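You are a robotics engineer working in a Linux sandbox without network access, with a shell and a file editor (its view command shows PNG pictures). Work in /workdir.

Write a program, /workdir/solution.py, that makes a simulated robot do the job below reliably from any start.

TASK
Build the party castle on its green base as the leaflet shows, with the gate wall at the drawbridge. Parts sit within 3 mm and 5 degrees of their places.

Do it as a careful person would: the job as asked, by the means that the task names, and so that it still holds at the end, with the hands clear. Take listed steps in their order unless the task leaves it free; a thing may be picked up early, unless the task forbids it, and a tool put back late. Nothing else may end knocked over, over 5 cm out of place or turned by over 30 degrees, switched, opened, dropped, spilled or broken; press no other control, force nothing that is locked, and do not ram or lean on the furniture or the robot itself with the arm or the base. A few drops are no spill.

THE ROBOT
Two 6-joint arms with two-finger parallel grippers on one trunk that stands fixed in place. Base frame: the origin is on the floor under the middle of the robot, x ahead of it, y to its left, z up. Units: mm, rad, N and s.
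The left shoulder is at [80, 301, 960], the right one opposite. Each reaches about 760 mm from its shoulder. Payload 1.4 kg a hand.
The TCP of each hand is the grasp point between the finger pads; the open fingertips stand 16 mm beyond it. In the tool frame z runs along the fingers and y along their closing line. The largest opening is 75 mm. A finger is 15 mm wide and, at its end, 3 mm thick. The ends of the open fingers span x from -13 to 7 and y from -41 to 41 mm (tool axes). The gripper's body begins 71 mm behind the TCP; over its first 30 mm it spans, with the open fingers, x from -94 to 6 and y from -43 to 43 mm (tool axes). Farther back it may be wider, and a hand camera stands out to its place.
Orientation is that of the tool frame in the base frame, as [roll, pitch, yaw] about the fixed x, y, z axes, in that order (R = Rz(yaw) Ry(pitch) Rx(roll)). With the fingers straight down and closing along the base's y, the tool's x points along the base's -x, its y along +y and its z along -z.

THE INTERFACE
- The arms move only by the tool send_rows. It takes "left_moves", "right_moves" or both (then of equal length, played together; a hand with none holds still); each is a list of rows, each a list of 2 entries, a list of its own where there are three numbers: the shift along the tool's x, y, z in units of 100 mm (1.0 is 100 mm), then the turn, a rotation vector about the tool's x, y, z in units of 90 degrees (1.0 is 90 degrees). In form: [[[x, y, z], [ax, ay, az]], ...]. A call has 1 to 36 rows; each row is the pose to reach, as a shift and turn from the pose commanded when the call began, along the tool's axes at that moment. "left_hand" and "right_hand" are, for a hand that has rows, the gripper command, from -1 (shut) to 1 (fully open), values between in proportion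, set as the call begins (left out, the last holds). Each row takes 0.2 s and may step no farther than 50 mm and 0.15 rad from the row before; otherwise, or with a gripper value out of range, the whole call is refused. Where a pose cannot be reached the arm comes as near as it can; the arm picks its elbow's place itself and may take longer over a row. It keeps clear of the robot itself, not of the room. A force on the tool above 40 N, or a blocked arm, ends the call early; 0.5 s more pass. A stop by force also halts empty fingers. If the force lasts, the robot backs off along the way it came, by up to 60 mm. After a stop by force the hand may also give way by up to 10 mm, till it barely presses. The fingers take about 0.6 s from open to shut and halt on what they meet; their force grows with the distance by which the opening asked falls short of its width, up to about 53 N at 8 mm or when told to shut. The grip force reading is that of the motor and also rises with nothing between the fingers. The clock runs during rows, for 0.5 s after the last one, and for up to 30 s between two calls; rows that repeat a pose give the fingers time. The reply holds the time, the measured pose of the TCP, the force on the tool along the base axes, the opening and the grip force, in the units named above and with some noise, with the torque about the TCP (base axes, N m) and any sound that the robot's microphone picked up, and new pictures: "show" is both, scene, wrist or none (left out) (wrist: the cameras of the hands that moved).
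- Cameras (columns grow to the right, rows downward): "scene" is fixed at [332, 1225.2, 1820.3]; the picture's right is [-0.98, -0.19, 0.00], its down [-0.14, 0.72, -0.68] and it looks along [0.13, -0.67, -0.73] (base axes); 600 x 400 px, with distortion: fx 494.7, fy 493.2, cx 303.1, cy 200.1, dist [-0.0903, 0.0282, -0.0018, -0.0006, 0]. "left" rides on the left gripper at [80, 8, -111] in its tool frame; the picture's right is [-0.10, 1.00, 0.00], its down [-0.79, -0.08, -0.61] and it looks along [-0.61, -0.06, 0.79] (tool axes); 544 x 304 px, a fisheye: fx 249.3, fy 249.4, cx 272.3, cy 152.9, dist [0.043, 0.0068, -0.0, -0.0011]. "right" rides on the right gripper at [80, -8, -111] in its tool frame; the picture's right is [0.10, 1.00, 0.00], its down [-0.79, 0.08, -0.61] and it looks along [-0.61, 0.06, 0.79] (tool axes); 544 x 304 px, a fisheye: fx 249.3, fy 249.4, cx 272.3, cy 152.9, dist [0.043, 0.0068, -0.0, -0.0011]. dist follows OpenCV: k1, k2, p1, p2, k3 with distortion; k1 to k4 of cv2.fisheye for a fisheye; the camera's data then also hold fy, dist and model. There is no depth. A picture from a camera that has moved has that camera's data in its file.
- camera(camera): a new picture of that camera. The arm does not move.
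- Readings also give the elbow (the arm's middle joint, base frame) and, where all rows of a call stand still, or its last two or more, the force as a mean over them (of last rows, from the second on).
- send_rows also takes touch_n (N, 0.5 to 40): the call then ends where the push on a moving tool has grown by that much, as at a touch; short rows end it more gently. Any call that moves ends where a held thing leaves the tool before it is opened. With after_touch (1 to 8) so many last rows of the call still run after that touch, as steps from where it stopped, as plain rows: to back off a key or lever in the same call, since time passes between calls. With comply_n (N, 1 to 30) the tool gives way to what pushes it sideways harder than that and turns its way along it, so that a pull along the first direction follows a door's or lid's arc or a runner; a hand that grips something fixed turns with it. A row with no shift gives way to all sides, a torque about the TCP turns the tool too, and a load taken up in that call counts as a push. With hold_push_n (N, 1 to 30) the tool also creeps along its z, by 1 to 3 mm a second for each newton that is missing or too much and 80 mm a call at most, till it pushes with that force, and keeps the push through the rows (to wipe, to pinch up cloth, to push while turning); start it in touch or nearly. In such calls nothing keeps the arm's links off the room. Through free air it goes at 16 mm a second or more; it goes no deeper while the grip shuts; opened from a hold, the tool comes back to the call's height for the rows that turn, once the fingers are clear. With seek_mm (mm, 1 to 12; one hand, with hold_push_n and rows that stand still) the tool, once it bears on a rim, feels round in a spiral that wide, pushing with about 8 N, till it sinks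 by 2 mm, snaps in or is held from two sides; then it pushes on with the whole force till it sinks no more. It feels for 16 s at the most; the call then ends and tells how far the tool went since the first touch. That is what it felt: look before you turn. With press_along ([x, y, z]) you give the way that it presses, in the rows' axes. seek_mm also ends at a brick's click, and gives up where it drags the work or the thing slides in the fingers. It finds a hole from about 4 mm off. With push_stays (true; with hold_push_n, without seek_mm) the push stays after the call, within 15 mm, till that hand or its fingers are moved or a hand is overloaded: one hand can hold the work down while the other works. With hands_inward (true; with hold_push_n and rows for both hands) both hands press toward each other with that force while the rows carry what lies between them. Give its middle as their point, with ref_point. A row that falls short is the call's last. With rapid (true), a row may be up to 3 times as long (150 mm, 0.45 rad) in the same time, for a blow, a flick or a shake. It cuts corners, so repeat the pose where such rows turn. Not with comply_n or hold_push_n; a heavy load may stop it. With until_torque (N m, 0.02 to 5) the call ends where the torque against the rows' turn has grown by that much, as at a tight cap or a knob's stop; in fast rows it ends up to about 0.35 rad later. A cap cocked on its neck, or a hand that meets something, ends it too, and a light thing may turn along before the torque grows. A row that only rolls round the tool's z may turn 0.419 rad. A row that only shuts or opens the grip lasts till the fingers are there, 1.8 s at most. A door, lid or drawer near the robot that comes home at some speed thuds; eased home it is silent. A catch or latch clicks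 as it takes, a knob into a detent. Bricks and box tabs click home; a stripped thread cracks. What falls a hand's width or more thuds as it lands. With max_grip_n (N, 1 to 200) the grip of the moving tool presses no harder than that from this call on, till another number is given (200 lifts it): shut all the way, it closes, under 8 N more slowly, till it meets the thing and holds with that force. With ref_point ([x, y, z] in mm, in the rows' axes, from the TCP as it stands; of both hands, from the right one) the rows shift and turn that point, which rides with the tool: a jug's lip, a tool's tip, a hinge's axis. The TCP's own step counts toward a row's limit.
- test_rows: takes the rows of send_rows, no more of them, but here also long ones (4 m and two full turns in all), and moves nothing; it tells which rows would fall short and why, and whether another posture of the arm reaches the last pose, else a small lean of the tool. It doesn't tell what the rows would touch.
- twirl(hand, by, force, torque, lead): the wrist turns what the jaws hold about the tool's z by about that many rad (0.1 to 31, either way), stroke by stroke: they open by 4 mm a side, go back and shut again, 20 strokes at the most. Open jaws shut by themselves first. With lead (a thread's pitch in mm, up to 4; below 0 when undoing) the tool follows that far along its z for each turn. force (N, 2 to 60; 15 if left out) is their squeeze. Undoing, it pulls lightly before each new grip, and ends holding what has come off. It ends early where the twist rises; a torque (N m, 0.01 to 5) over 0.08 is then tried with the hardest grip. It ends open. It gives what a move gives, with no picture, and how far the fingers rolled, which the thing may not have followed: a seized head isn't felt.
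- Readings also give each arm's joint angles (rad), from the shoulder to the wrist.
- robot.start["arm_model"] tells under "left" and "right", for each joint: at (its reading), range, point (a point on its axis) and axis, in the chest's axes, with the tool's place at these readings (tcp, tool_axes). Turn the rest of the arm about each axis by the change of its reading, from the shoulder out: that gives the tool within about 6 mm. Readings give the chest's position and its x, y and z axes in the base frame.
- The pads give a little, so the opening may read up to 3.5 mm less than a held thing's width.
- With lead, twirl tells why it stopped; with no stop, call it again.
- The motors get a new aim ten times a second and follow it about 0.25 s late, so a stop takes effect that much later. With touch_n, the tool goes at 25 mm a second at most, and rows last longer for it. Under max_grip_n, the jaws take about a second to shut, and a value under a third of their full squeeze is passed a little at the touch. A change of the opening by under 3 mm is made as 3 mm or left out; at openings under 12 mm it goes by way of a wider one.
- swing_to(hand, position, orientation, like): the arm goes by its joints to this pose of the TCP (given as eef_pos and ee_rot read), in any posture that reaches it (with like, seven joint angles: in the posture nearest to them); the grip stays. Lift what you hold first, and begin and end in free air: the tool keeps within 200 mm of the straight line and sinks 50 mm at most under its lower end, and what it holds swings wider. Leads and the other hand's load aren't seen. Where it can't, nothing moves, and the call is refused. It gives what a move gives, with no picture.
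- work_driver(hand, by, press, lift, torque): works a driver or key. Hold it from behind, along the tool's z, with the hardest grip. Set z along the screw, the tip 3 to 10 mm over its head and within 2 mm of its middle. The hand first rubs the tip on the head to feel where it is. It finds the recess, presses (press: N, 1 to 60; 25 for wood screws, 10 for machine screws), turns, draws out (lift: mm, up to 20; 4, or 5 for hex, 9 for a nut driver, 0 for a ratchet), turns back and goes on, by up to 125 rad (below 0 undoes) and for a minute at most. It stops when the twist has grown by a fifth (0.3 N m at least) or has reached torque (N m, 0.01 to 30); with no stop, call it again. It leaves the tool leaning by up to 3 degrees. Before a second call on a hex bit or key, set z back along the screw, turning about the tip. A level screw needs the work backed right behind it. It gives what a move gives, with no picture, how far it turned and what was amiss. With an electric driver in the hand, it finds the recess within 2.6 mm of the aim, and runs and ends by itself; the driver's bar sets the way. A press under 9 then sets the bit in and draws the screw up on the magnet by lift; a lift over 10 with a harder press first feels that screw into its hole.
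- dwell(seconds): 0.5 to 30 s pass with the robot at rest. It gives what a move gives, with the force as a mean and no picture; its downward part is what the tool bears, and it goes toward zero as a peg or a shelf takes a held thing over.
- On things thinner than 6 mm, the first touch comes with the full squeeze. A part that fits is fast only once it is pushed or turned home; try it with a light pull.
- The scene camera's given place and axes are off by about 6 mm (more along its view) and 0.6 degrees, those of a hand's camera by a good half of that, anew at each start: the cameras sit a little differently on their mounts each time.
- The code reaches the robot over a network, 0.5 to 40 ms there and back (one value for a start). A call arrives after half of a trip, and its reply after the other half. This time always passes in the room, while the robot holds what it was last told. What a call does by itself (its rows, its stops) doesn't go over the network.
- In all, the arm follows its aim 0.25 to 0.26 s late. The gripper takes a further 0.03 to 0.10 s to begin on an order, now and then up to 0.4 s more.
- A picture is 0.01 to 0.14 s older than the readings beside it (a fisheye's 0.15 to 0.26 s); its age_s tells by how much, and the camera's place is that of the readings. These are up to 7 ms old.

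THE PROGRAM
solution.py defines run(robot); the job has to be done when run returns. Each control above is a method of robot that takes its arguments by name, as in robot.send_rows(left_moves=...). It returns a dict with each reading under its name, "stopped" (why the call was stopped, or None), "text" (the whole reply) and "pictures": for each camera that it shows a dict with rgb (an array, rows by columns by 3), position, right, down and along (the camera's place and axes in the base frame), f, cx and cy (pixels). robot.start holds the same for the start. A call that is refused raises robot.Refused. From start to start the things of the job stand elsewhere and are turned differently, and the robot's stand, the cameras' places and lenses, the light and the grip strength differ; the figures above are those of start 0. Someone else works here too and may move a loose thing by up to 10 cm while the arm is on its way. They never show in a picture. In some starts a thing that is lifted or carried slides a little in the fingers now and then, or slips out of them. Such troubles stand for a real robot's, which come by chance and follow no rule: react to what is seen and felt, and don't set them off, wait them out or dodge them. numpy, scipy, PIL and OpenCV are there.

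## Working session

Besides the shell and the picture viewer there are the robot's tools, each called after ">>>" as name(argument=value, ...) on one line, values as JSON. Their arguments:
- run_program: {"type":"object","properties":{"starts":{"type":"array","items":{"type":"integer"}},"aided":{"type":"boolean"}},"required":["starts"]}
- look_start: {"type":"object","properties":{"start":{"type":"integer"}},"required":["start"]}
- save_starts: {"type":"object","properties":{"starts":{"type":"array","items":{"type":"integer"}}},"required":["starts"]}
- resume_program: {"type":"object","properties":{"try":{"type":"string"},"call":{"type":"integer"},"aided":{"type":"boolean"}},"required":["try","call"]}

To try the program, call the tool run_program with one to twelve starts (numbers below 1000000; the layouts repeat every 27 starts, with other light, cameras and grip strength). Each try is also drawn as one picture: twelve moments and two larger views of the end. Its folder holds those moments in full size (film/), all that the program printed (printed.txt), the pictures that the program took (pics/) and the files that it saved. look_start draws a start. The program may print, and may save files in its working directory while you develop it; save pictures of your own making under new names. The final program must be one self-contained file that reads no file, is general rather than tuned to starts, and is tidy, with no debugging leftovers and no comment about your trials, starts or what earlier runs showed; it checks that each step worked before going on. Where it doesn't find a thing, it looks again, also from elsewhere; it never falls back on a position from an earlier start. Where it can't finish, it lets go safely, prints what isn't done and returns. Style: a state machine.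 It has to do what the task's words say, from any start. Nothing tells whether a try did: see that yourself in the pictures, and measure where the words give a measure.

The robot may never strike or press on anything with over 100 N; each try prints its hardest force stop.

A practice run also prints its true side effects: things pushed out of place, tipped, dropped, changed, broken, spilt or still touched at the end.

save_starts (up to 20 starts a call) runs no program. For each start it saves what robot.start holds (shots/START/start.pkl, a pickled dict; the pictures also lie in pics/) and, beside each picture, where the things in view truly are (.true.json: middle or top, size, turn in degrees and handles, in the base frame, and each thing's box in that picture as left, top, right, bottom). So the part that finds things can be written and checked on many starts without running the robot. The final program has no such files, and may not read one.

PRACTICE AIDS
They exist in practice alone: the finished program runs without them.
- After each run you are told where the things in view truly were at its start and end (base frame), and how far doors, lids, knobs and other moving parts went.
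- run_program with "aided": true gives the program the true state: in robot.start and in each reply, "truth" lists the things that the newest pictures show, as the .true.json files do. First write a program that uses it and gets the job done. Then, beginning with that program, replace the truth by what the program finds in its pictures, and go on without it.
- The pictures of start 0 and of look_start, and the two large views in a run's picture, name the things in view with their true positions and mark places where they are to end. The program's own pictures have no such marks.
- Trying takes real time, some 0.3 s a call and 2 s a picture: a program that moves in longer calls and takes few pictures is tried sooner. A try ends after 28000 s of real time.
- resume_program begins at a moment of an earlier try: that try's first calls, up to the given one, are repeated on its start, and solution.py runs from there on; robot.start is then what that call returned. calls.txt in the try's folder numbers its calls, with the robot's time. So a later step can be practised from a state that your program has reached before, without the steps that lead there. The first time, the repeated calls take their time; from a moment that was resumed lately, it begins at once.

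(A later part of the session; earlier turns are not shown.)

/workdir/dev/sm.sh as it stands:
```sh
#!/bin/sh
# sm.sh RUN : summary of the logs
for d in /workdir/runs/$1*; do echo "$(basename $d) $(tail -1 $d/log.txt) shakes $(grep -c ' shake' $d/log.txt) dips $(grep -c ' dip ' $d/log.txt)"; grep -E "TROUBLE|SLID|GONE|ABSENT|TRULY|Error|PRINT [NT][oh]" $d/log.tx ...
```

>>> run_program(starts=[217,206,207,222,227,214,210,223,221,211,220,218], aided=true)

```text
start 217: the program ran to its end; ended at 1650 s after 1085 calls; force stops 0; side effects: none; picture: runs/053_start217/film.png
truly, at the start (base frame, mm): castle base middle [514.0, 89.0, 739.0], turned -110.0 degrees; castle tower middle [444.0, 639.0, 785.0], turned 105.0 degrees; castle wall middle [567.0, -152.0, 770.0], turned -89.0 degrees; tower roof middle [460.0, 527.0, 766.0], turned 61.0 degrees; castle flag middle [437.0, 313.0, 769.0], turned -90.0 degrees; castle tower middle [535.0, 415.0, 794.0], turned -94.0 degrees; castle wall middle [443.0, -155.0, 770.0], turned -89.0 degrees; tower roof middle [400.0, -289.0, 766.0], turned -7.0 degrees; castle flag middle [499.0, 313.0, 769.0], turned -90.0 degrees; castle tower middle [608.0, 603.0, 785.0], turned 53.0 degrees; castle wall middle [629.0, -151.0, 770.0], turned -89.0 degrees; tower roof middle [369.0, -176.0, 757.0], turned -2.0 degrees; castle flag middle [561.0, 313.0, 769.0], turned -90.0 degrees; castle tower middle [707.0, 479.0, 785.0], turned 78.0 degrees; gate wall middle [505.0, -154.0, 778.0], turned -89.0 degrees; tower roof middle [370.0, 339.0, 762.0], turned 121.0 degrees
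truly, at the end (base frame, mm): castle base middle [514.0, 89.0, 739.0], turned -110.0 degrees; castle tower middle [609.0, 129.0, 795.0], turned 70.0 degrees; castle wall middle [585.0, 64.0, 779.0], turned -110.0 degrees; tower roof middle [608.0, 129.0, 867.0], turned -41.0 degrees; castle flag middle [554.0, -19.0, 904.0], turned -113.0 degrees; castle tower middle [477.0, 177.0, 795.0], turned 70.0 degrees; castle wall middle [542.0, 153.0, 779.0], turned -20.0 degrees; tower roof middle [561.0, -3.0, 867.0], turned 59.0 degrees; castle flag middle [423.0, 30.0, 904.0], turned -109.0 degrees; castle tower middle [561.0, -3.0, 795.0], turned -20.0 degrees; castle wall middle [494.0, 22.0, 779.0], turned 160.0 degrees; tower roof middle [477.0, 177.0, 867.0], turned -7.0 degrees; castle flag middle [471.0, 161.0, 904.0], turned -111.0 degrees; castle tower middle [429.0, 46.0, 795.0], turned 69.0 degrees; gate wall middle [453.0, 111.0, 787.0], turned -110.0 degrees; tower roof middle [429.0, 47.0, 867.0], turned 18.0 degrees
16 placed

start 206: the program ran to its end; ended at 777 s after 452 calls; force stops 0; side effects: none; picture: runs/053_start206/film.png
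truly, at the start (base frame, mm): castle base middle [502.0, 129.0, 739.0], turned -92.0 degrees; castle tower middle [585.0, 666.0, 752.0], turned -9.0 degrees; castle wall middle [558.0, -118.0, 770.0], turned -73.0 degrees; tower roof middle [421.0, 568.0, 766.0], turned 63.0 degrees; castle flag middle [432.0, 346.0, 769.0], turned -91.0 degrees; castle tower middle [600.0, 454.0, 794.0], turned -50.0 degrees; castle wall middle [439.0, -153.0, 770.0], turned -73.0 degrees; tower roof middle [416.0, -238.0, 766.0], turned -165.0 degrees; castle flag middle [494.0, 345.0, 769.0], turned -91.0 degrees; castle tower middle [726.0, 571.0, 785.0], turned -1.0 degrees; castle wall middle [617.0, -100.0, 770.0], turned -73.0 degrees; tower roof middle [607.0, -283.0, 766.0], turned 8.0 degrees; castle flag middle [556.0, 344.0, 769.0], turned -91.0 degrees; castle tower middle [658.0, 631.0, 785.0], turned 75.0 degrees; gate wall middle [498.0, -135.0, 778.0], turned -73.0 degrees; tower roof middle [389.0, 452.0, 766.0], turned 94.0 degrees
truly, at the end (base frame, mm): castle base middle [502.0, 129.0, 739.0], turned -92.0 degrees; castle tower middle [580.0, 195.0, 795.0], turned -92.0 degrees; castle wall middle [558.0, -118.0, 770.0], turned -73.0 degrees; tower roof middle [421.0, 568.0, 766.0], turned 63.0 degrees; castle flag middle [432.0, 346.0, 769.0], turned -91.0 degrees; castle tower middle [574.0, 56.0, 795.0], turned -93.0 degrees; castle wall middle [439.0, -153.0, 770.0], turned -73.0 degrees; tower roof middle [416.0, -238.0, 766.0], turned -165.0 degrees; castle flag middle [494.0, 345.0, 769.0], turned -91.0 degrees; castle tower middle [435.0, 61.0, 795.0], turned -2.0 degrees; castle wall middle [617.0, -100.0, 770.0], turned -73.0 degrees;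 tower roof middle [607.0, -283.0, 766.0], turned 8.0 degrees; castle flag middle [556.0, 344.0, 769.0], turned -91.0 degrees; castle tower middle [628.0, 628.0, 752.0], turned 115.0 degrees; gate wall middle [498.0, -135.0, 778.0], turned -73.0 degrees; tower roof middle [389.0, 452.0, 766.0], turned 94.0 degrees
3 placed

start 207: the program ran to its end; ended at 1537 s after 980 calls; force stops 0; side effects: none; picture: runs/053_start207/film.png
truly, at the start (base frame, mm): castle base middle [481.0, 93.0, 739.0], turned -2.0 degrees; castle tower middle [742.0, 303.0, 785.0], turned -3.0 degrees; castle wall middle [569.0, -184.0, 770.0], turned -88.0 degrees; tower roof middle [639.0, 356.0, 766.0], turned -109.0 degrees; castle flag middle [426.0, 271.0, 769.0], turned -92.0 degrees; castle tower middle [527.0, 371.0, 794.0], turned -96.0 degrees; castle wall middle [445.0, -189.0, 770.0], turned -88.0 degrees; tower roof middle [374.0, -102.0, 762.0], turned 91.0 degrees; castle flag middle [488.0, 270.0, 769.0], turned -92.0 degrees; castle tower middle [651.0, 583.0, 752.0], turned 169.0 degrees; castle wall middle [631.0, -181.0, 770.0], turned -88.0 degrees; tower roof middle [520.0, -432.0, 757.0], turned -31.0 degrees; castle flag middle [550.0, 268.0, 769.0], turned -92.0 degrees; castle tower middle [724.0, 443.0, 785.0], turned -72.0 degrees; gate wall middle [507.0, -186.0, 778.0], turned -88.0 degrees; tower roof middle [475.0, 448.0, 766.0], turned 132.0 degrees
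truly, at the end (base frame, mm): castle base middle [481.0, 93.0, 739.0], turned -2.0 degrees; castle tower middle [548.0, 24.0, 795.0], turned -2.0 degrees; castle wall middle [550.0, 95.0, 779.0], turned -92.0 degrees; tower roof middle [548.0, 25.0, 867.0], turned -114.0 degrees; castle flag middle [430.0, 170.0, 904.0], turned -2.0 degrees; castle tower middle [408.0, 30.0, 795.0], turned -93.0 degrees; castle wall middle [483.0, 167.0, 779.0], turned -2.0 degrees; tower roof middle [553.0, 165.0, 867.0], turned 108.0 degrees; castle flag middle [424.0, 30.0, 904.0], turned -2.0 degrees; castle tower middle [414.0, 170.0, 795.0], turned -3.0 degrees; castle wall middle [410.0, 101.0, 779.0], turned -92.0 degrees; tower roof middle [407.0, 31.0, 867.0], turned 55.0 degrees; castle flag middle [570.0, 164.0, 904.0], turned -2.0 degrees; castle tower middle [553.0, 165.0, 795.0], turned -92.0 degrees; gate wall middle [477.0, 27.0, 787.0], turned 178.0 degrees; tower roof middle [413.0, 171.0, 867.0], turned 71.0 degrees
16 placed

start 222: the program ran to its end; ended at 1693 s after 1042 calls; force stops 0; side effects: none; picture: runs/053_start222/film.png
truly, at the start (base frame, mm): castle base middle [475.0, 27.0, 739.0], turned -166.0 degrees; castle tower middle [383.0, 535.0, 752.0], turned 32.0 degrees; castle wall middle [517.0, -204.0, 770.0], turned -90.0 degrees; tower roof middle [572.0, 582.0, 757.0], turned -58.0 degrees; castle flag middle [397.0, 233.0, 769.0], turned -85.0 degrees; castle tower middle [461.0, 315.0, 794.0], turned 139.0 degrees; castle wall middle [393.0, -205.0, 770.0], turned -90.0 degrees; tower roof middle [528.0, -342.0, 766.0], turned -129.0 degrees; castle flag middle [459.0, 239.0, 769.0], turned -85.0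 degrees; castle tower middle [320.0, 586.0, 785.0], turned 143.0 degrees; castle wall middle [579.0, -204.0, 770.0], turned -90.0 degrees; tower roof middle [701.0, -340.0, 757.0], turned 7.0 degrees; castle flag middle [520.0, 245.0, 769.0], turned -85.0 degrees; castle tower middle [680.0, 438.0, 752.0], turned -52.0 degrees; gate wall middle [455.0, -205.0, 778.0], turned -90.0 degrees; tower roof middle [326.0, 326.0, 763.0], turned 30.0 degrees
truly, at the end (base frame, mm): castle base middle [475.0, 27.0, 739.0], turned -166.0 degrees; castle tower middle [391.0, 73.0, 795.0], turned -77.0 degrees; castle wall middle [492.0, -46.0, 779.0], turned -166.0 degrees; tower roof middle [562.0, -29.0, 867.0], turned -60.0 degrees; castle flag middle [545.0, -34.0, 904.0], turned -164.0 degrees; castle tower middle [561.0, -29.0, 795.0], turned 14.0 degrees; castle wall middle [544.0, 38.0, 779.0], turned -76.0 degrees; tower roof middle [425.0, -63.0, 867.0], turned 172.0 degrees; castle flag middle [657.0, -42.0, 739.0], turned -75.0 degrees; castle tower middle [527.0, 107.0, 795.0], turned 14.0 degrees; castle wall middle [408.0, 5.0, 779.0], turned -76.0 degrees; tower roof middle [688.0, -18.0, 751.0], turned -55.0 degrees; castle flag middle [428.0, 396.0, 741.0], turned -171.0 degrees; castle tower middle [425.0, -63.0, 795.0], turned -76.0 degrees; gate wall middle [458.0, 90.0, 787.0], turned -166.0 degrees; tower roof middle [390.0, 73.0, 867.0], turned -47.0 degrees
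13 placed

start 227: the program ran to its end; ended at 1430 s after 902 calls; force stops 0; side effects: none; picture: runs/053_start227/film.png
truly, at the start (base frame, mm): castle base middle [451.0, 47.0, 739.0], turned 78.0 degrees; castle tower middle [378.0, 547.0, 785.0], turned -123.0 degrees; castle wall middle [502.0, -186.0, 770.0], turned -85.0 degrees; tower roof middle [679.0, 384.0, 757.0], turned 59.0 degrees; castle flag middle [387.0, 263.0, 769.0], turned -90.0 degrees; castle tower middle [481.0, 400.0, 794.0], turned 89.0 degrees; castle wall middle [378.0, -197.0, 770.0], turned -85.0 degrees; tower roof middle [342.0, -303.0, 766.0], turned -172.0 degrees; castle flag middle [449.0, 263.0, 769.0], turned -90.0 degrees; castle tower middle [527.0, 569.0, 785.0], turned -13.0 degrees; castle wall middle [564.0, -180.0, 770.0], turned -85.0 degrees; tower roof middle [346.0, -421.0, 757.0], turned -168.0 degrees; castle flag middle [511.0, 263.0, 769.0], turned -90.0 degrees; castle tower middle [678.0, 501.0, 785.0], turned -35.0 degrees; gate wall middle [440.0, -191.0, 778.0], turned -85.0 degrees; tower roof middle [323.0, 387.0, 763.0], turned -131.0 degrees
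truly, at the end (base frame, mm): castle base middle [451.0, 47.0, 739.0], turned 78.0 degrees; castle tower middle [500.0, -36.0, 795.0], turned 168.0 degrees; castle wall middle [431.0, -21.0, 779.0], turned 167.0 degrees; tower roof middle [363.0, -5.0, 867.0], turned 35.0 degrees; castle flag middle [366.0, 12.0, 904.0], turned 79.0 degrees; castle tower middle [529.0, 101.0, 795.0], turned 78.0 degrees; castle wall middle [460.0, 116.0, 779.0], turned -12.0 degrees; tower roof middle [500.0, -36.0, 867.0], turned -79.0 degrees; castle flag middle [396.0, 148.0, 904.0], turned 77.0 degrees; castle tower middle [363.0, -6.0, 795.0], turned -102.0 degrees; castle wall middle [378.0, 63.0, 779.0], turned -102.0 degrees; tower roof middle [392.0, 131.0, 867.0], turned -119.0 degrees; castle flag middle [532.0, 117.0, 904.0], turned 78.0 degrees; castle tower middle [393.0, 131.0, 795.0], turned -103.0 degrees; gate wall middle [515.0, 33.0, 787.0], turned -101.0 degrees; tower roof middle [529.0, 101.0, 867.0], turned -109.0 degrees
16 placed

start 214: the program ran to its end; ended at 1535 s after 971 calls; force stops 0; side effects: none; picture: runs/053_start214/film.png
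truly, at the start (base frame, mm): castle base middle [505.0, 53.0, 739.0], turned -104.0 degrees; castle tower middle [483.0, 582.0, 785.0], turned -138.0 degrees; castle wall middle [548.0, -190.0, 770.0], turned -90.0 degrees; tower roof middle [367.0, 460.0, 762.0], turned -102.0 degrees; castle flag middle [437.0, 263.0, 769.0], turned -90.0 degrees; castle tower middle [535.0, 365.0, 794.0], turned -94.0 degrees; castle wall middle [424.0, -189.0, 770.0], turned -90.0 degrees; tower roof middle [433.0, -320.0, 766.0], turned -70.0 degrees; castle flag middle [499.0, 263.0, 769.0], turned -90.0 degrees; castle tower middle [716.0, 561.0, 752.0], turned 149.0 degrees; castle wall middle [610.0, -191.0, 770.0], turned -90.0 degrees; tower roof middle [596.0, -410.0, 757.0], turned -106.0 degrees; castle flag middle [561.0, 263.0, 769.0], turned -90.0 degrees; castle tower middle [659.0, 361.0, 794.0], turned -6.0 degrees; gate wall middle [486.0, -190.0, 778.0], turned -90.0 degrees; tower roof middle [449.0, 444.0, 766.0], turned -2.0 degrees
truly, at the end (base frame, mm): castle base middle [505.0, 53.0, 739.0], turned -104.0 degrees; castle tower middle [594.0, 103.0, 795.0], turned 166.0 degrees; castle wall middle [578.0, 36.0, 779.0], turned -103.0 degrees; tower roof middle [593.0, 104.0, 867.0], turned -126.0 degrees; castle flag middle [558.0, -50.0, 904.0], turned -103.0 degrees; castle tower middle [458.0, 136.0, 795.0], turned 166.0 degrees; castle wall middle [526.0, 120.0, 779.0], turned -14.0 degrees; tower roof middle [561.0, -33.0, 867.0], turned -53.0 degrees; castle flag middle [420.0, -16.0, 904.0], turned -105.0 degrees; castle tower middle [425.0, 0.0, 795.0], turned 76.0 degrees; castle wall middle [494.0, -16.0, 779.0], turned 167.0 degrees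; tower roof middle [458.0, 136.0, 867.0], turned 40.0 degrees; castle flag middle [454.0, 120.0, 904.0], turned -104.0 degrees; castle tower middle [562.0, -33.0, 795.0], turned -14.0 degrees; gate wall middle [442.0, 67.0, 787.0], turned -103.0 degrees; tower roof middle [425.0, 1.0, 867.0], turned -29.0 degrees
16 placed

start 210: the program ran to its end; ended at 1382 s after 872 calls; force stops 0; side effects: none; picture: runs/053_start210/film.png
truly, at the start (base frame, mm): castle base middle [450.0, 100.0, 739.0], turned -90.0 degrees; castle tower middle [404.0, 633.0, 752.0], turned 0.0 degrees; castle wall middle [461.0, -155.0, 770.0], turned -90.0 degrees; tower roof middle [297.0, 604.0, 757.0], turned -94.0 degrees; castle flag middle [337.0, 313.0, 769.0], turned -90.0 degrees; castle tower middle [353.0, 443.0, 794.0], turned 10.0 degrees; castle wall middle [337.0, -155.0, 770.0], turned -90.0 degrees; tower roof middle [342.0, -266.0, 766.0], turned 118.0 degrees; castle flag middle [399.0, 313.0, 769.0], turned -90.0 degrees; castle tower middle [565.0, 451.0, 794.0], turned 64.0 degrees; castle wall middle [523.0, -155.0, 770.0], turned -90.0 degrees; tower roof middle [595.0, -356.0, 761.0], turned 0.0 degrees; castle flag middle [461.0, 313.0, 769.0], turned -90.0 degrees; castle tower middle [592.0, 609.0, 785.0], turned -57.0 degrees; gate wall middle [399.0, -155.0, 778.0], turned -90.0 degrees; tower roof middle [289.0, 218.0, 757.0], turned 106.0 degrees
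truly, at the end (base frame, mm): castle base middle [450.0, 100.0, 739.0], turned -90.0 degrees; castle tower middle [385.0, 30.0, 795.0], turned -89.0 degrees; castle wall middle [525.0, 100.0, 779.0], turned -90.0 degrees; tower roof middle [526.0, 169.0, 867.0], turned 163.0 degrees; castle flag middle [385.0, 154.0, 904.0], turned -89.0 degrees; castle tower middle [385.0, 170.0, 795.0], turned -89.0 degrees; castle wall middle [454.0, 170.0, 779.0], turned 0.0 degrees; tower roof middle [524.0, 31.0, 867.0], turned 73.0 degrees; castle flag middle [385.0, 13.0, 904.0], turned -90.0 degrees; castle tower middle [525.0, 30.0, 795.0], turned 0.0 degrees; castle wall middle [454.0, 30.0, 779.0], turned 180.0 degrees; tower roof middle [385.0, 171.0, 867.0], turned 90.0 degrees; castle flag middle [527.0, 152.0, 904.0], turned -88.0 degrees; castle tower middle [525.0, 170.0, 795.0], turned 179.0 degrees; gate wall middle [385.0, 99.0, 787.0], turned -90.0 degrees; tower roof middle [385.0, 30.0, 867.0], turned -54.0 degrees
16 placed

start 223: the program ran to its end; ended at 1333 s after 878 calls; force stops 0; side effects: none; picture: runs/053_start223/film.png
truly, at the start (base frame, mm): castle base middle [489.0, 43.0, 739.0], turned -130.0 degrees; castle tower middle [569.0, 388.0, 794.0], turned -88.0 degrees; castle wall middle [522.0, -220.0, 770.0], turned -95.0 degrees; tower roof middle [590.0, 589.0, 757.0], turned -94.0 degrees; castle flag middle [387.0, 263.0, 769.0], turned -90.0 degrees; castle tower middle [485.0, 365.0, 794.0], turned -94.0 degrees; castle wall middle [399.0, -209.0, 770.0], turned -95.0 degrees; tower roof middle [420.0, -346.0, 766.0], turned -95.0 degrees; castle flag middle [449.0, 263.0, 769.0], turned -90.0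 degrees; castle tower middle [456.0, 602.0, 785.0], turned 8.0 degrees; castle wall middle [584.0, -225.0, 770.0], turned -95.0 degrees; tower roof middle [530.0, -389.0, 766.0], turned -68.0 degrees; castle flag middle [511.0, 263.0, 769.0], turned -90.0 degrees; castle tower middle [678.0, 523.0, 785.0], turned -163.0 degrees; gate wall middle [461.0, -214.0, 778.0], turned -95.0 degrees; tower roof middle [325.0, 339.0, 763.0], turned -145.0 degrees
truly, at the end (base frame, mm): castle base middle [489.0, 43.0, 739.0], turned -130.0 degrees; castle tower middle [394.0, 31.0, 795.0], turned -130.0 degrees; castle wall middle [447.0, -13.0, 779.0], turned 141.0 degrees; tower roof middle [592.0, 49.0, 867.0], turned -157.0 degrees; castle flag middle [581.0, 36.0, 904.0], turned -130.0 degrees; castle tower middle [484.0, 138.0, 795.0], turned -130.0 degrees; castle wall middle [537.0, 95.0, 779.0], turned -40.0 degrees; tower roof middle [483.0, 139.0, 867.0], turned -88.0 degrees; castle flag middle [490.0, -71.0, 904.0], turned -130.0 degrees; castle tower middle [502.0, -59.0, 795.0], turned -40.0 degrees; castle wall middle [547.0, -5.0, 779.0], turned -130.0 degrees; tower roof middle [501.0, -58.0, 867.0], turned 14.0 degrees; castle flag middle [383.0, 18.0, 904.0], turned -130.0 degrees; castle tower middle [592.0, 49.0, 795.0], turned 141.0 degrees; gate wall middle [439.0, 85.0, 787.0], turned -130.0 degrees; tower roof middle [394.0, 31.0, 867.0], turned 57.0 degrees
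16 placed

start 221: the program ran to its end; ended at 1528 s after 970 calls; force stops 0; side effects: none; picture: runs/053_start221/film.png
truly, at the start (base frame, mm): castle base middle [500.0, 50.0, 739.0], turned -90.0 degrees; castle tower middle [597.0, 359.0, 794.0], turned 127.0 degrees; castle wall middle [501.0, -186.0, 770.0], turned -78.0 degrees; tower roof middle [377.0, 525.0, 761.0], turned -91.0 degrees; castle flag middle [387.0, 263.0, 769.0], turned -90.0 degrees; castle tower middle [443.0, 357.0, 794.0], turned 7.0 degrees; castle wall middle [380.0, -212.0, 770.0], turned -78.0 degrees; tower roof middle [336.0, -333.0, 762.0], turned -35.0 degrees; castle flag middle [449.0, 263.0, 769.0], turned -90.0 degrees; castle tower middle [662.0, 504.0, 785.0], turned -7.0 degrees; castle wall middle [562.0, -172.0, 770.0], turned -78.0 degrees; tower roof middle [486.0, -365.0, 766.0], turned -103.0 degrees; castle flag middle [511.0, 263.0, 769.0], turned -90.0 degrees; castle tower middle [533.0, 598.0, 785.0], turned 107.0 degrees; gate wall middle [441.0, -199.0, 778.0], turned -78.0 degrees; tower roof middle [343.0, 198.0, 757.0], turned -172.0 degrees
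truly, at the end (base frame, mm): castle base middle [500.0, 50.0, 739.0], turned -90.0 degrees; castle tower middle [575.0, 120.0, 795.0], turned 90.0 degrees; castle wall middle [504.0, 120.0, 779.0], turned -180.0 degrees; tower roof middle [575.0, 120.0, 867.0], turned -175.0 degrees; castle flag middle [576.0, -37.0, 904.0], turned -89.0 degrees; castle tower middle [435.0, 120.0, 795.0], turned -90.0 degrees; castle wall middle [575.0, 49.0, 779.0], turned -90.0 degrees; tower roof middle [576.0, -20.0, 867.0], turned -81.0 degrees; castle flag middle [434.0, 103.0, 904.0], turned -92.0 degrees; castle tower middle [575.0, -20.0, 795.0], turned 0.0 degrees; castle wall middle [504.0, -20.0, 779.0], turned 180.0 degrees; tower roof middle [435.0, 120.0, 867.0], turned -87.0 degrees; castle flag middle [434.0, -36.0, 904.0], turned -89.0 degrees; castle tower middle [435.0, -20.0, 795.0], turned 90.0 degrees; gate wall middle [434.0, 50.0, 787.0], turned -90.0 degrees; tower roof middle [434.0, -20.0, 867.0], turned 54.0 degrees
16 placed

start 211: the program ran to its end; ended at 1473 s after 943 calls; force stops 0; side effects: none; picture: runs/053_start211/film.png
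truly, at the start (base frame, mm): castle base middle [500.0, 100.0, 739.0], turned -90.0 degrees; castle tower middle [533.0, 607.0, 785.0], turned 137.0 degrees; castle wall middle [507.0, -141.0, 770.0], turned -87.0 degrees; tower roof middle [439.0, 630.0, 757.0], turned -82.0 degrees; castle flag middle [387.0, 313.0, 769.0], turned -90.0 degrees; castle tower middle [485.0, 415.0, 794.0], turned -94.0 degrees; castle wall middle [383.0, -148.0, 770.0], turned -87.0 degrees; tower roof middle [360.0, -281.0, 766.0], turned 177.0 degrees; castle flag middle [449.0, 313.0, 769.0], turned -90.0 degrees; castle tower middle [667.0, 524.0, 785.0], turned 79.0 degrees; castle wall middle [569.0, -137.0, 770.0], turned -87.0 degrees; tower roof middle [612.0, -374.0, 757.0], turned 166.0 degrees; castle flag middle [511.0, 313.0, 769.0], turned -90.0 degrees; castle tower middle [662.0, 428.0, 785.0], turned 139.0 degrees; gate wall middle [445.0, -144.0, 778.0], turned -87.0 degrees; tower roof middle [337.0, 222.0, 757.0], turned 69.0 degrees
truly, at the end (base frame, mm): castle base middle [500.0, 100.0, 739.0], turned -90.0 degrees; castle tower middle [575.0, 30.0, 795.0], turned 90.0 degrees; castle wall middle [574.0, 100.0, 779.0], turned -90.0 degrees; tower roof middle [574.0, 170.0, 867.0], turned -73.0 degrees; castle flag middle [575.0, 14.0, 904.0], turned -89.0 degrees; castle tower middle [575.0, 170.0, 795.0], turned -90.0 degrees; castle wall middle [504.0, 170.0, 779.0], turned 0.0 degrees; tower roof middle [434.0, 170.0, 867.0], turned -77.0 degrees; castle flag middle [434.0, 13.0, 904.0], turned -90.0 degrees; castle tower middle [435.0, 170.0, 795.0], turned 90.0 degrees; castle wall middle [504.0, 29.0, 779.0], turned 180.0 degrees; tower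 roof middle [575.0, 31.0, 867.0], turned -133.0 degrees; castle flag middle [434.0, 153.0, 904.0], turned -90.0 degrees; castle tower middle [435.0, 30.0, 795.0], turned -180.0 degrees; gate wall middle [435.0, 101.0, 787.0], turned -90.0 degrees; tower roof middle [434.0, 30.0, 867.0], turned 5.0 degrees
16 placed

start 220: the program ran to its end; ended at 1320 s after 856 calls; force stops 0; side effects: none; picture: runs/053_start220/film.png
truly, at the start (base frame, mm): castle base middle [500.0, 50.0, 739.0], turned -90.0 degrees; castle tower middle [575.0, 619.0, 785.0], turned -45.0 degrees; castle wall middle [503.0, -216.0, 770.0], turned -93.0 degrees; tower roof middle [406.0, 455.0, 766.0], turned 14.0 degrees; castle flag middle [387.0, 263.0, 769.0], turned -90.0 degrees; castle tower middle [485.0, 365.0, 794.0], turned -94.0 degrees; castle wall middle [379.0, -208.0, 770.0], turned -93.0 degrees; tower roof middle [371.0, -309.0, 766.0], turned -118.0 degrees; castle flag middle [449.0, 263.0, 769.0], turned -90.0 degrees; castle tower middle [547.0, 536.0, 785.0], turned 173.0 degrees; castle wall middle [565.0, -219.0, 770.0], turned -93.0 degrees; tower roof middle [667.0, -401.0, 757.0], turned 125.0 degrees; castle flag middle [511.0, 263.0, 769.0], turned -90.0 degrees; castle tower middle [584.0, 356.0, 794.0], turned 78.0 degrees; gate wall middle [441.0, -212.0, 778.0], turned -93.0 degrees; tower roof middle [329.0, 357.0, 764.0], turned 171.0 degrees
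truly, at the end (base frame, mm): castle base middle [500.0, 50.0, 739.0], turned -90.0 degrees; castle tower middle [575.0, -20.0, 795.0], turned -90.0 degrees; castle wall middle [575.0, 50.0, 779.0], turned -90.0 degrees; tower roof middle [434.0, -20.0, 867.0], turned -6.0 degrees; castle flag middle [574.0, -37.0, 904.0], turned -90.0 degrees; castle tower middle [435.0, -20.0, 795.0], turned 90.0 degrees; castle wall middle [504.0, 120.0, 779.0], turned 0.0 degrees; tower roof middle [434.0, 121.0, 867.0], turned -70.0 degrees; castle flag middle [434.0, -36.0, 904.0], turned -90.0 degrees; castle tower middle [575.0, 120.0, 795.0], turned 180.0 degrees; castle wall middle [505.0, -19.0, 779.0], turned 180.0 degrees; tower roof middle [575.0, -20.0, 867.0], turned 114.0 degrees; castle flag middle [435.0, 104.0, 904.0], turned -88.0 degrees; castle tower middle [435.0, 120.0, 795.0], turned 0.0 degrees; gate wall middle [435.0, 50.0, 787.0], turned -89.0 degrees; tower roof middle [575.0, 119.0, 867.0], turned -154.0 degrees
16 placed

start 218: the program ran to its end; ended at 1211 s after 787 calls; force stops 0; side effects: none; picture: runs/053_start218/film.png
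truly, at the start (base frame, mm): castle base middle [379.0, 66.0, 739.0], turned -167.0 degrees; castle tower middle [398.0, 470.0, 794.0], turned 98.0 degrees; castle wall middle [412.0, -201.0, 770.0], turned -87.0 degrees; tower roof middle [260.0, 456.0, 766.0], turned 92.0 degrees; castle flag middle [287.0, 263.0, 769.0], turned -90.0 degrees; castle tower middle [447.0, 370.0, 794.0], turned -128.0 degrees; castle wall middle [288.0, -208.0, 770.0], turned -87.0 degrees; tower roof middle [224.0, -200.0, 763.0], turned 97.0 degrees; castle flag middle [349.0, 263.0, 769.0], turned -90.0 degrees; castle tower middle [568.0, 514.0, 785.0], turned 75.0 degrees; castle wall middle [474.0, -198.0, 770.0], turned -87.0 degrees; tower roof middle [329.0, -354.0, 766.0], turned 102.0 degrees; castle flag middle [411.0, 263.0, 769.0], turned -90.0 degrees; castle tower middle [326.0, 553.0, 785.0], turned -63.0 degrees; gate wall middle [350.0, -205.0, 778.0], turned -87.0 degrees; tower roof middle [226.0, 262.0, 763.0], turned -55.0 degrees
truly, at the end (base frame, mm): castle base middle [379.0, 66.0, 739.0], turned -167.0 degrees; castle tower middle [433.0, 145.0, 795.0], turned -76.0 degrees; castle wall middle [311.0, 45.0, 779.0], turned -77.0 degrees; tower roof middle [464.0, 9.0, 867.0], turned 60.0 degrees; castle flag middle [416.0, 141.0, 904.0], turned -166.0 degrees; castle tower middle [327.0, -23.0, 795.0], turned 103.0 degrees; castle wall middle [448.0, 78.0, 779.0], turned -77.0 degrees; tower roof middle [432.0, 145.0, 867.0], turned 158.0 degrees; castle flag middle [310.0, -26.0, 904.0], turned -168.0 degrees; castle tower middle [296.0, 114.0, 795.0], turned -78.0 degrees; castle wall middle [395.0, -7.0, 779.0], turned -167.0 degrees; tower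 roof middle [327.0, -23.0, 867.0], turned 55.0 degrees; castle flag middle [447.0, 6.0, 904.0], turned -167.0 degrees; castle tower middle [464.0, 9.0, 795.0], turned -167.0 degrees; gate wall middle [364.0, 129.0, 787.0], turned -168.0 degrees; tower roof middle [296.0, 114.0, 867.0], turned 33.0 degrees
16 placed
```

```bash
cd /workdir; dev/sm.sh 053 150 6; grep -h "sag" runs/053*/log.txt | awk '{print $NF}' | sort -n | awk '{a[NR]=$1} END{print NR,a[1],a[int(NR/2)],a[int(NR*0.9)],a[NR-4],a[NR-3],a[NR-2],a[NR-1],a[NR]}'
```

```text
053_start206  452    777 END placed 3 troubles 1 cpu 67 shakes 12 dips 3
 173 326 TROUBLE stopped in row 6 (left hand): the held thing left the tool; the commanded pose is now the measured one
 181 340 TRULY MOVED castle tower [631. 618. 779.]
 198 388 GONE [('tower', [644, 623, 796], 'true [-14 -6 -18] L60 Y-3')]
 227 450 GONE [('tower', [635, 620, 795], 'true [ -5 -3 -16] L60 Y2')]
 389 690 TRULY MOVED castle tower [640. 612. 783.]
 391 696 TRULY MOVED castle tower [628. 628. 752.]
053_start207  980   1537 END placed 16 troubles 2 cpu 133 shakes 44 dips 16
 286 472 SLID [ 4.7 -2.9 -0.5 -1.7 -3.4 -1.3] 160:207 43.7 true [-5 1 0] L3 Y-1
 304 498 TROUBLE stopped in row 5 (left hand): the held thing left the tool; the commanded pose is now the measured one
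 312 513 TRULY MOVED castle tower [550. 364. 761.]
 840 1294 TROUBLE a straight move is out of reach
053_start210  872   1382 END placed 16 troubles 0 cpu 129 shakes 44 dips 17
 252 437 SLID [-4. -0. 6.6 0.3 2.1 -0.5] 190:199 44.0 true [-7 2 2] L90 Y0
053_start211  943   1473 END placed 16 troubles 0 cpu 131 shakes 52 dips 16
 571 885 GONE [('flag', [389, 317, 770], 'true [-3 -4 -2] L3 Y-0')]
 578 894 GONE [('flag', [451, 318, 771], 'true [-2 -6 -2] L3 Y0')]
 585 905 GONE [('flag', [451, 316, 773], 'true [-3 -4 -5] L3 Y-0')]
053_start214  971   1535 END placed 16 troubles 0 cpu 129 shakes 58 dips 18
 274 464 SLID [ 3.1 3.9 3.1 2.8 -1.2 0.7] 51:59 43.7 true [-1 -4 -1] L91 Y-18
 282 479 GONE [('flag', [562, 264, 770], 'true [-2 -2 -2] L4 Y1')]
 460 736 TRULY MOVED castle wall [494. -17. 779.]
 780 1198 SLID [-1.2 -6.1 -4. 3.9 -1.4 1.5] 38:41/99:102 4.1 true [ 0 -1 -1] L7 Y6
053_start217 1085   1650 END placed 16 troubles 4 cpu 141 shakes 62 dips 20
 382 604 TROUBLE the back wall sticks
 391 620 SLID [ 1.8 5. -0.2 -0.5 -0.5 0.3] 24:28/111:112 5.3 true [ 5 -4 0] L4 Y-1
 419 648 TROUBLE the back wall sticks
 450 686 TROUBLE the back wall sticks
 480 720 TRULY MOVED castle wall [585. 63. 779.]
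 733 1086 TROUBLE the back right roof doesn't go in
053_start218  787   1211 END placed 16 troubles 0 cpu 129 shakes 44 dips 16
053_start220  856   1320 END placed 16 troubles 0 cpu 123 shakes 53 dips 16
 102 232 TRULY MOVED castle flag [573. 263. 769.]
053_start221  970   1528 END placed 16 troubles 0 cpu 139 shakes 64 dips 17
 125 268 SLID [ 0.3 -0.4 -5.5 -0.1 -1.2 -1.5] 182:209/127:131 43.7 true [-4 5 0] L1 Y1
053_start222 1042   1693 END placed 13 troubles 4 cpu 156 shakes 56 dips 17
 200 370 TROUBLE stopped in row 5 (left hand): the held thing left the tool; the commanded pose is now the measured one
 208 386 TRULY MOVED castle tower [410. 566. 752.]
 249 472 SLID [ 5. 0.8 -2.6 0.9 -3.5 -0.3] 140:195/145:155 43.5 true [-6 -5 -1] L3 Y-1
 381 673 SLID [ 0.5 0.3 -5.4 0.2 -1.9 0.4] 34:43/106:126 5.4 true [-7 -3 0] L2 Y-0
 432 747 SLID [ -0.6 1.7 -11.9 -1.5 -1.7 0.4] 34:41/109:136 5.4 true [-5 -4 -1] L2 Y0
 496 822 TRULY MOVED castle wall [544. 39. 779.]
053_start223  878   1333 END placed 16 troubles 0 cpu 122 shakes 50 dips 16
 327 529 SLID [ 1.2 -1.1 -10.5 -1.5 -2.2 0.2] 41:44/118:126 5.4 true [ 1 -1 -1] L2 Y0
 719 1076 SLID [ 1.4 1.7 5. 3.3 -2.4 4.1] 77:79/58:79 3.8 true [112 -89 -57] L4 Y-4
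053_start227  902   1430 END placed 16 troubles 0 cpu 139 shakes 45 dips 17
 295 502 TRULY MOVED tower roof [ 332. -303. 765.]
190 -41.6 1.9 10.1 16.5 16.7 19.1 20.5 20.6
```

```bash
cd /workdir && cat dev/options.txt && cp -r src old/src_053 && wc -l src/* && cat dev/lg.sh dev/sm.sh && ls runs | tail -15
```

```text
parts=99 troubles=8 views=1
   103 src/a_geometry.py
   244 src/b_shapes.py
   241 src/c_vision.py
   125 src/d_arm.py
    81 src/e_calibration.py
   163 src/f_space.py
   199 src/g_driver.py
   232 src/i_finding.py
   284 src/j_planning.py
   360 src/y_workshop.py
   523 src/z_builder.py
  2555 total
#!/bin/sh
# lg.sh RUN from to
awk -v a=$2 -v b=$3 '$1>=a && $1<=b' /workdir/runs/$1/log.txt | sed -e "s/('tool-miss', array(/T/; s/('off', array(/off/; s/))//; s/,//g; s/  */ /g; s/\[ /[/g; s/ \]/]/g; s/^ //" | cut -d' ' -f1,3- | grep -v PRINT | cut -c1-${4:-170}
#!/bin/sh
# sm.sh RUN : summary of the logs
for d in /workdir/runs/$1*; do echo "$(basename $d) $(tail -1 $d/log.txt) shakes $(grep -c ' shake' $d/log.txt) dips $(grep -c ' dip ' $d/log.txt)"; grep -E "TROUBLE|SLID|GONE|ABSENT|TRULY|Error|PRINT [NT][oh]" $d/log.txt | grep -v "castle is built" | sed 's/  */ /g' | cut -c1-${2:-150} | head -${3:-8}; done
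050_start152
051_start152
052_start152
053_start206
053_start207
053_start210
053_start211
053_start214
053_start217
053_start218
053_start220
053_start221
053_start222
053_start223
053_start227
```

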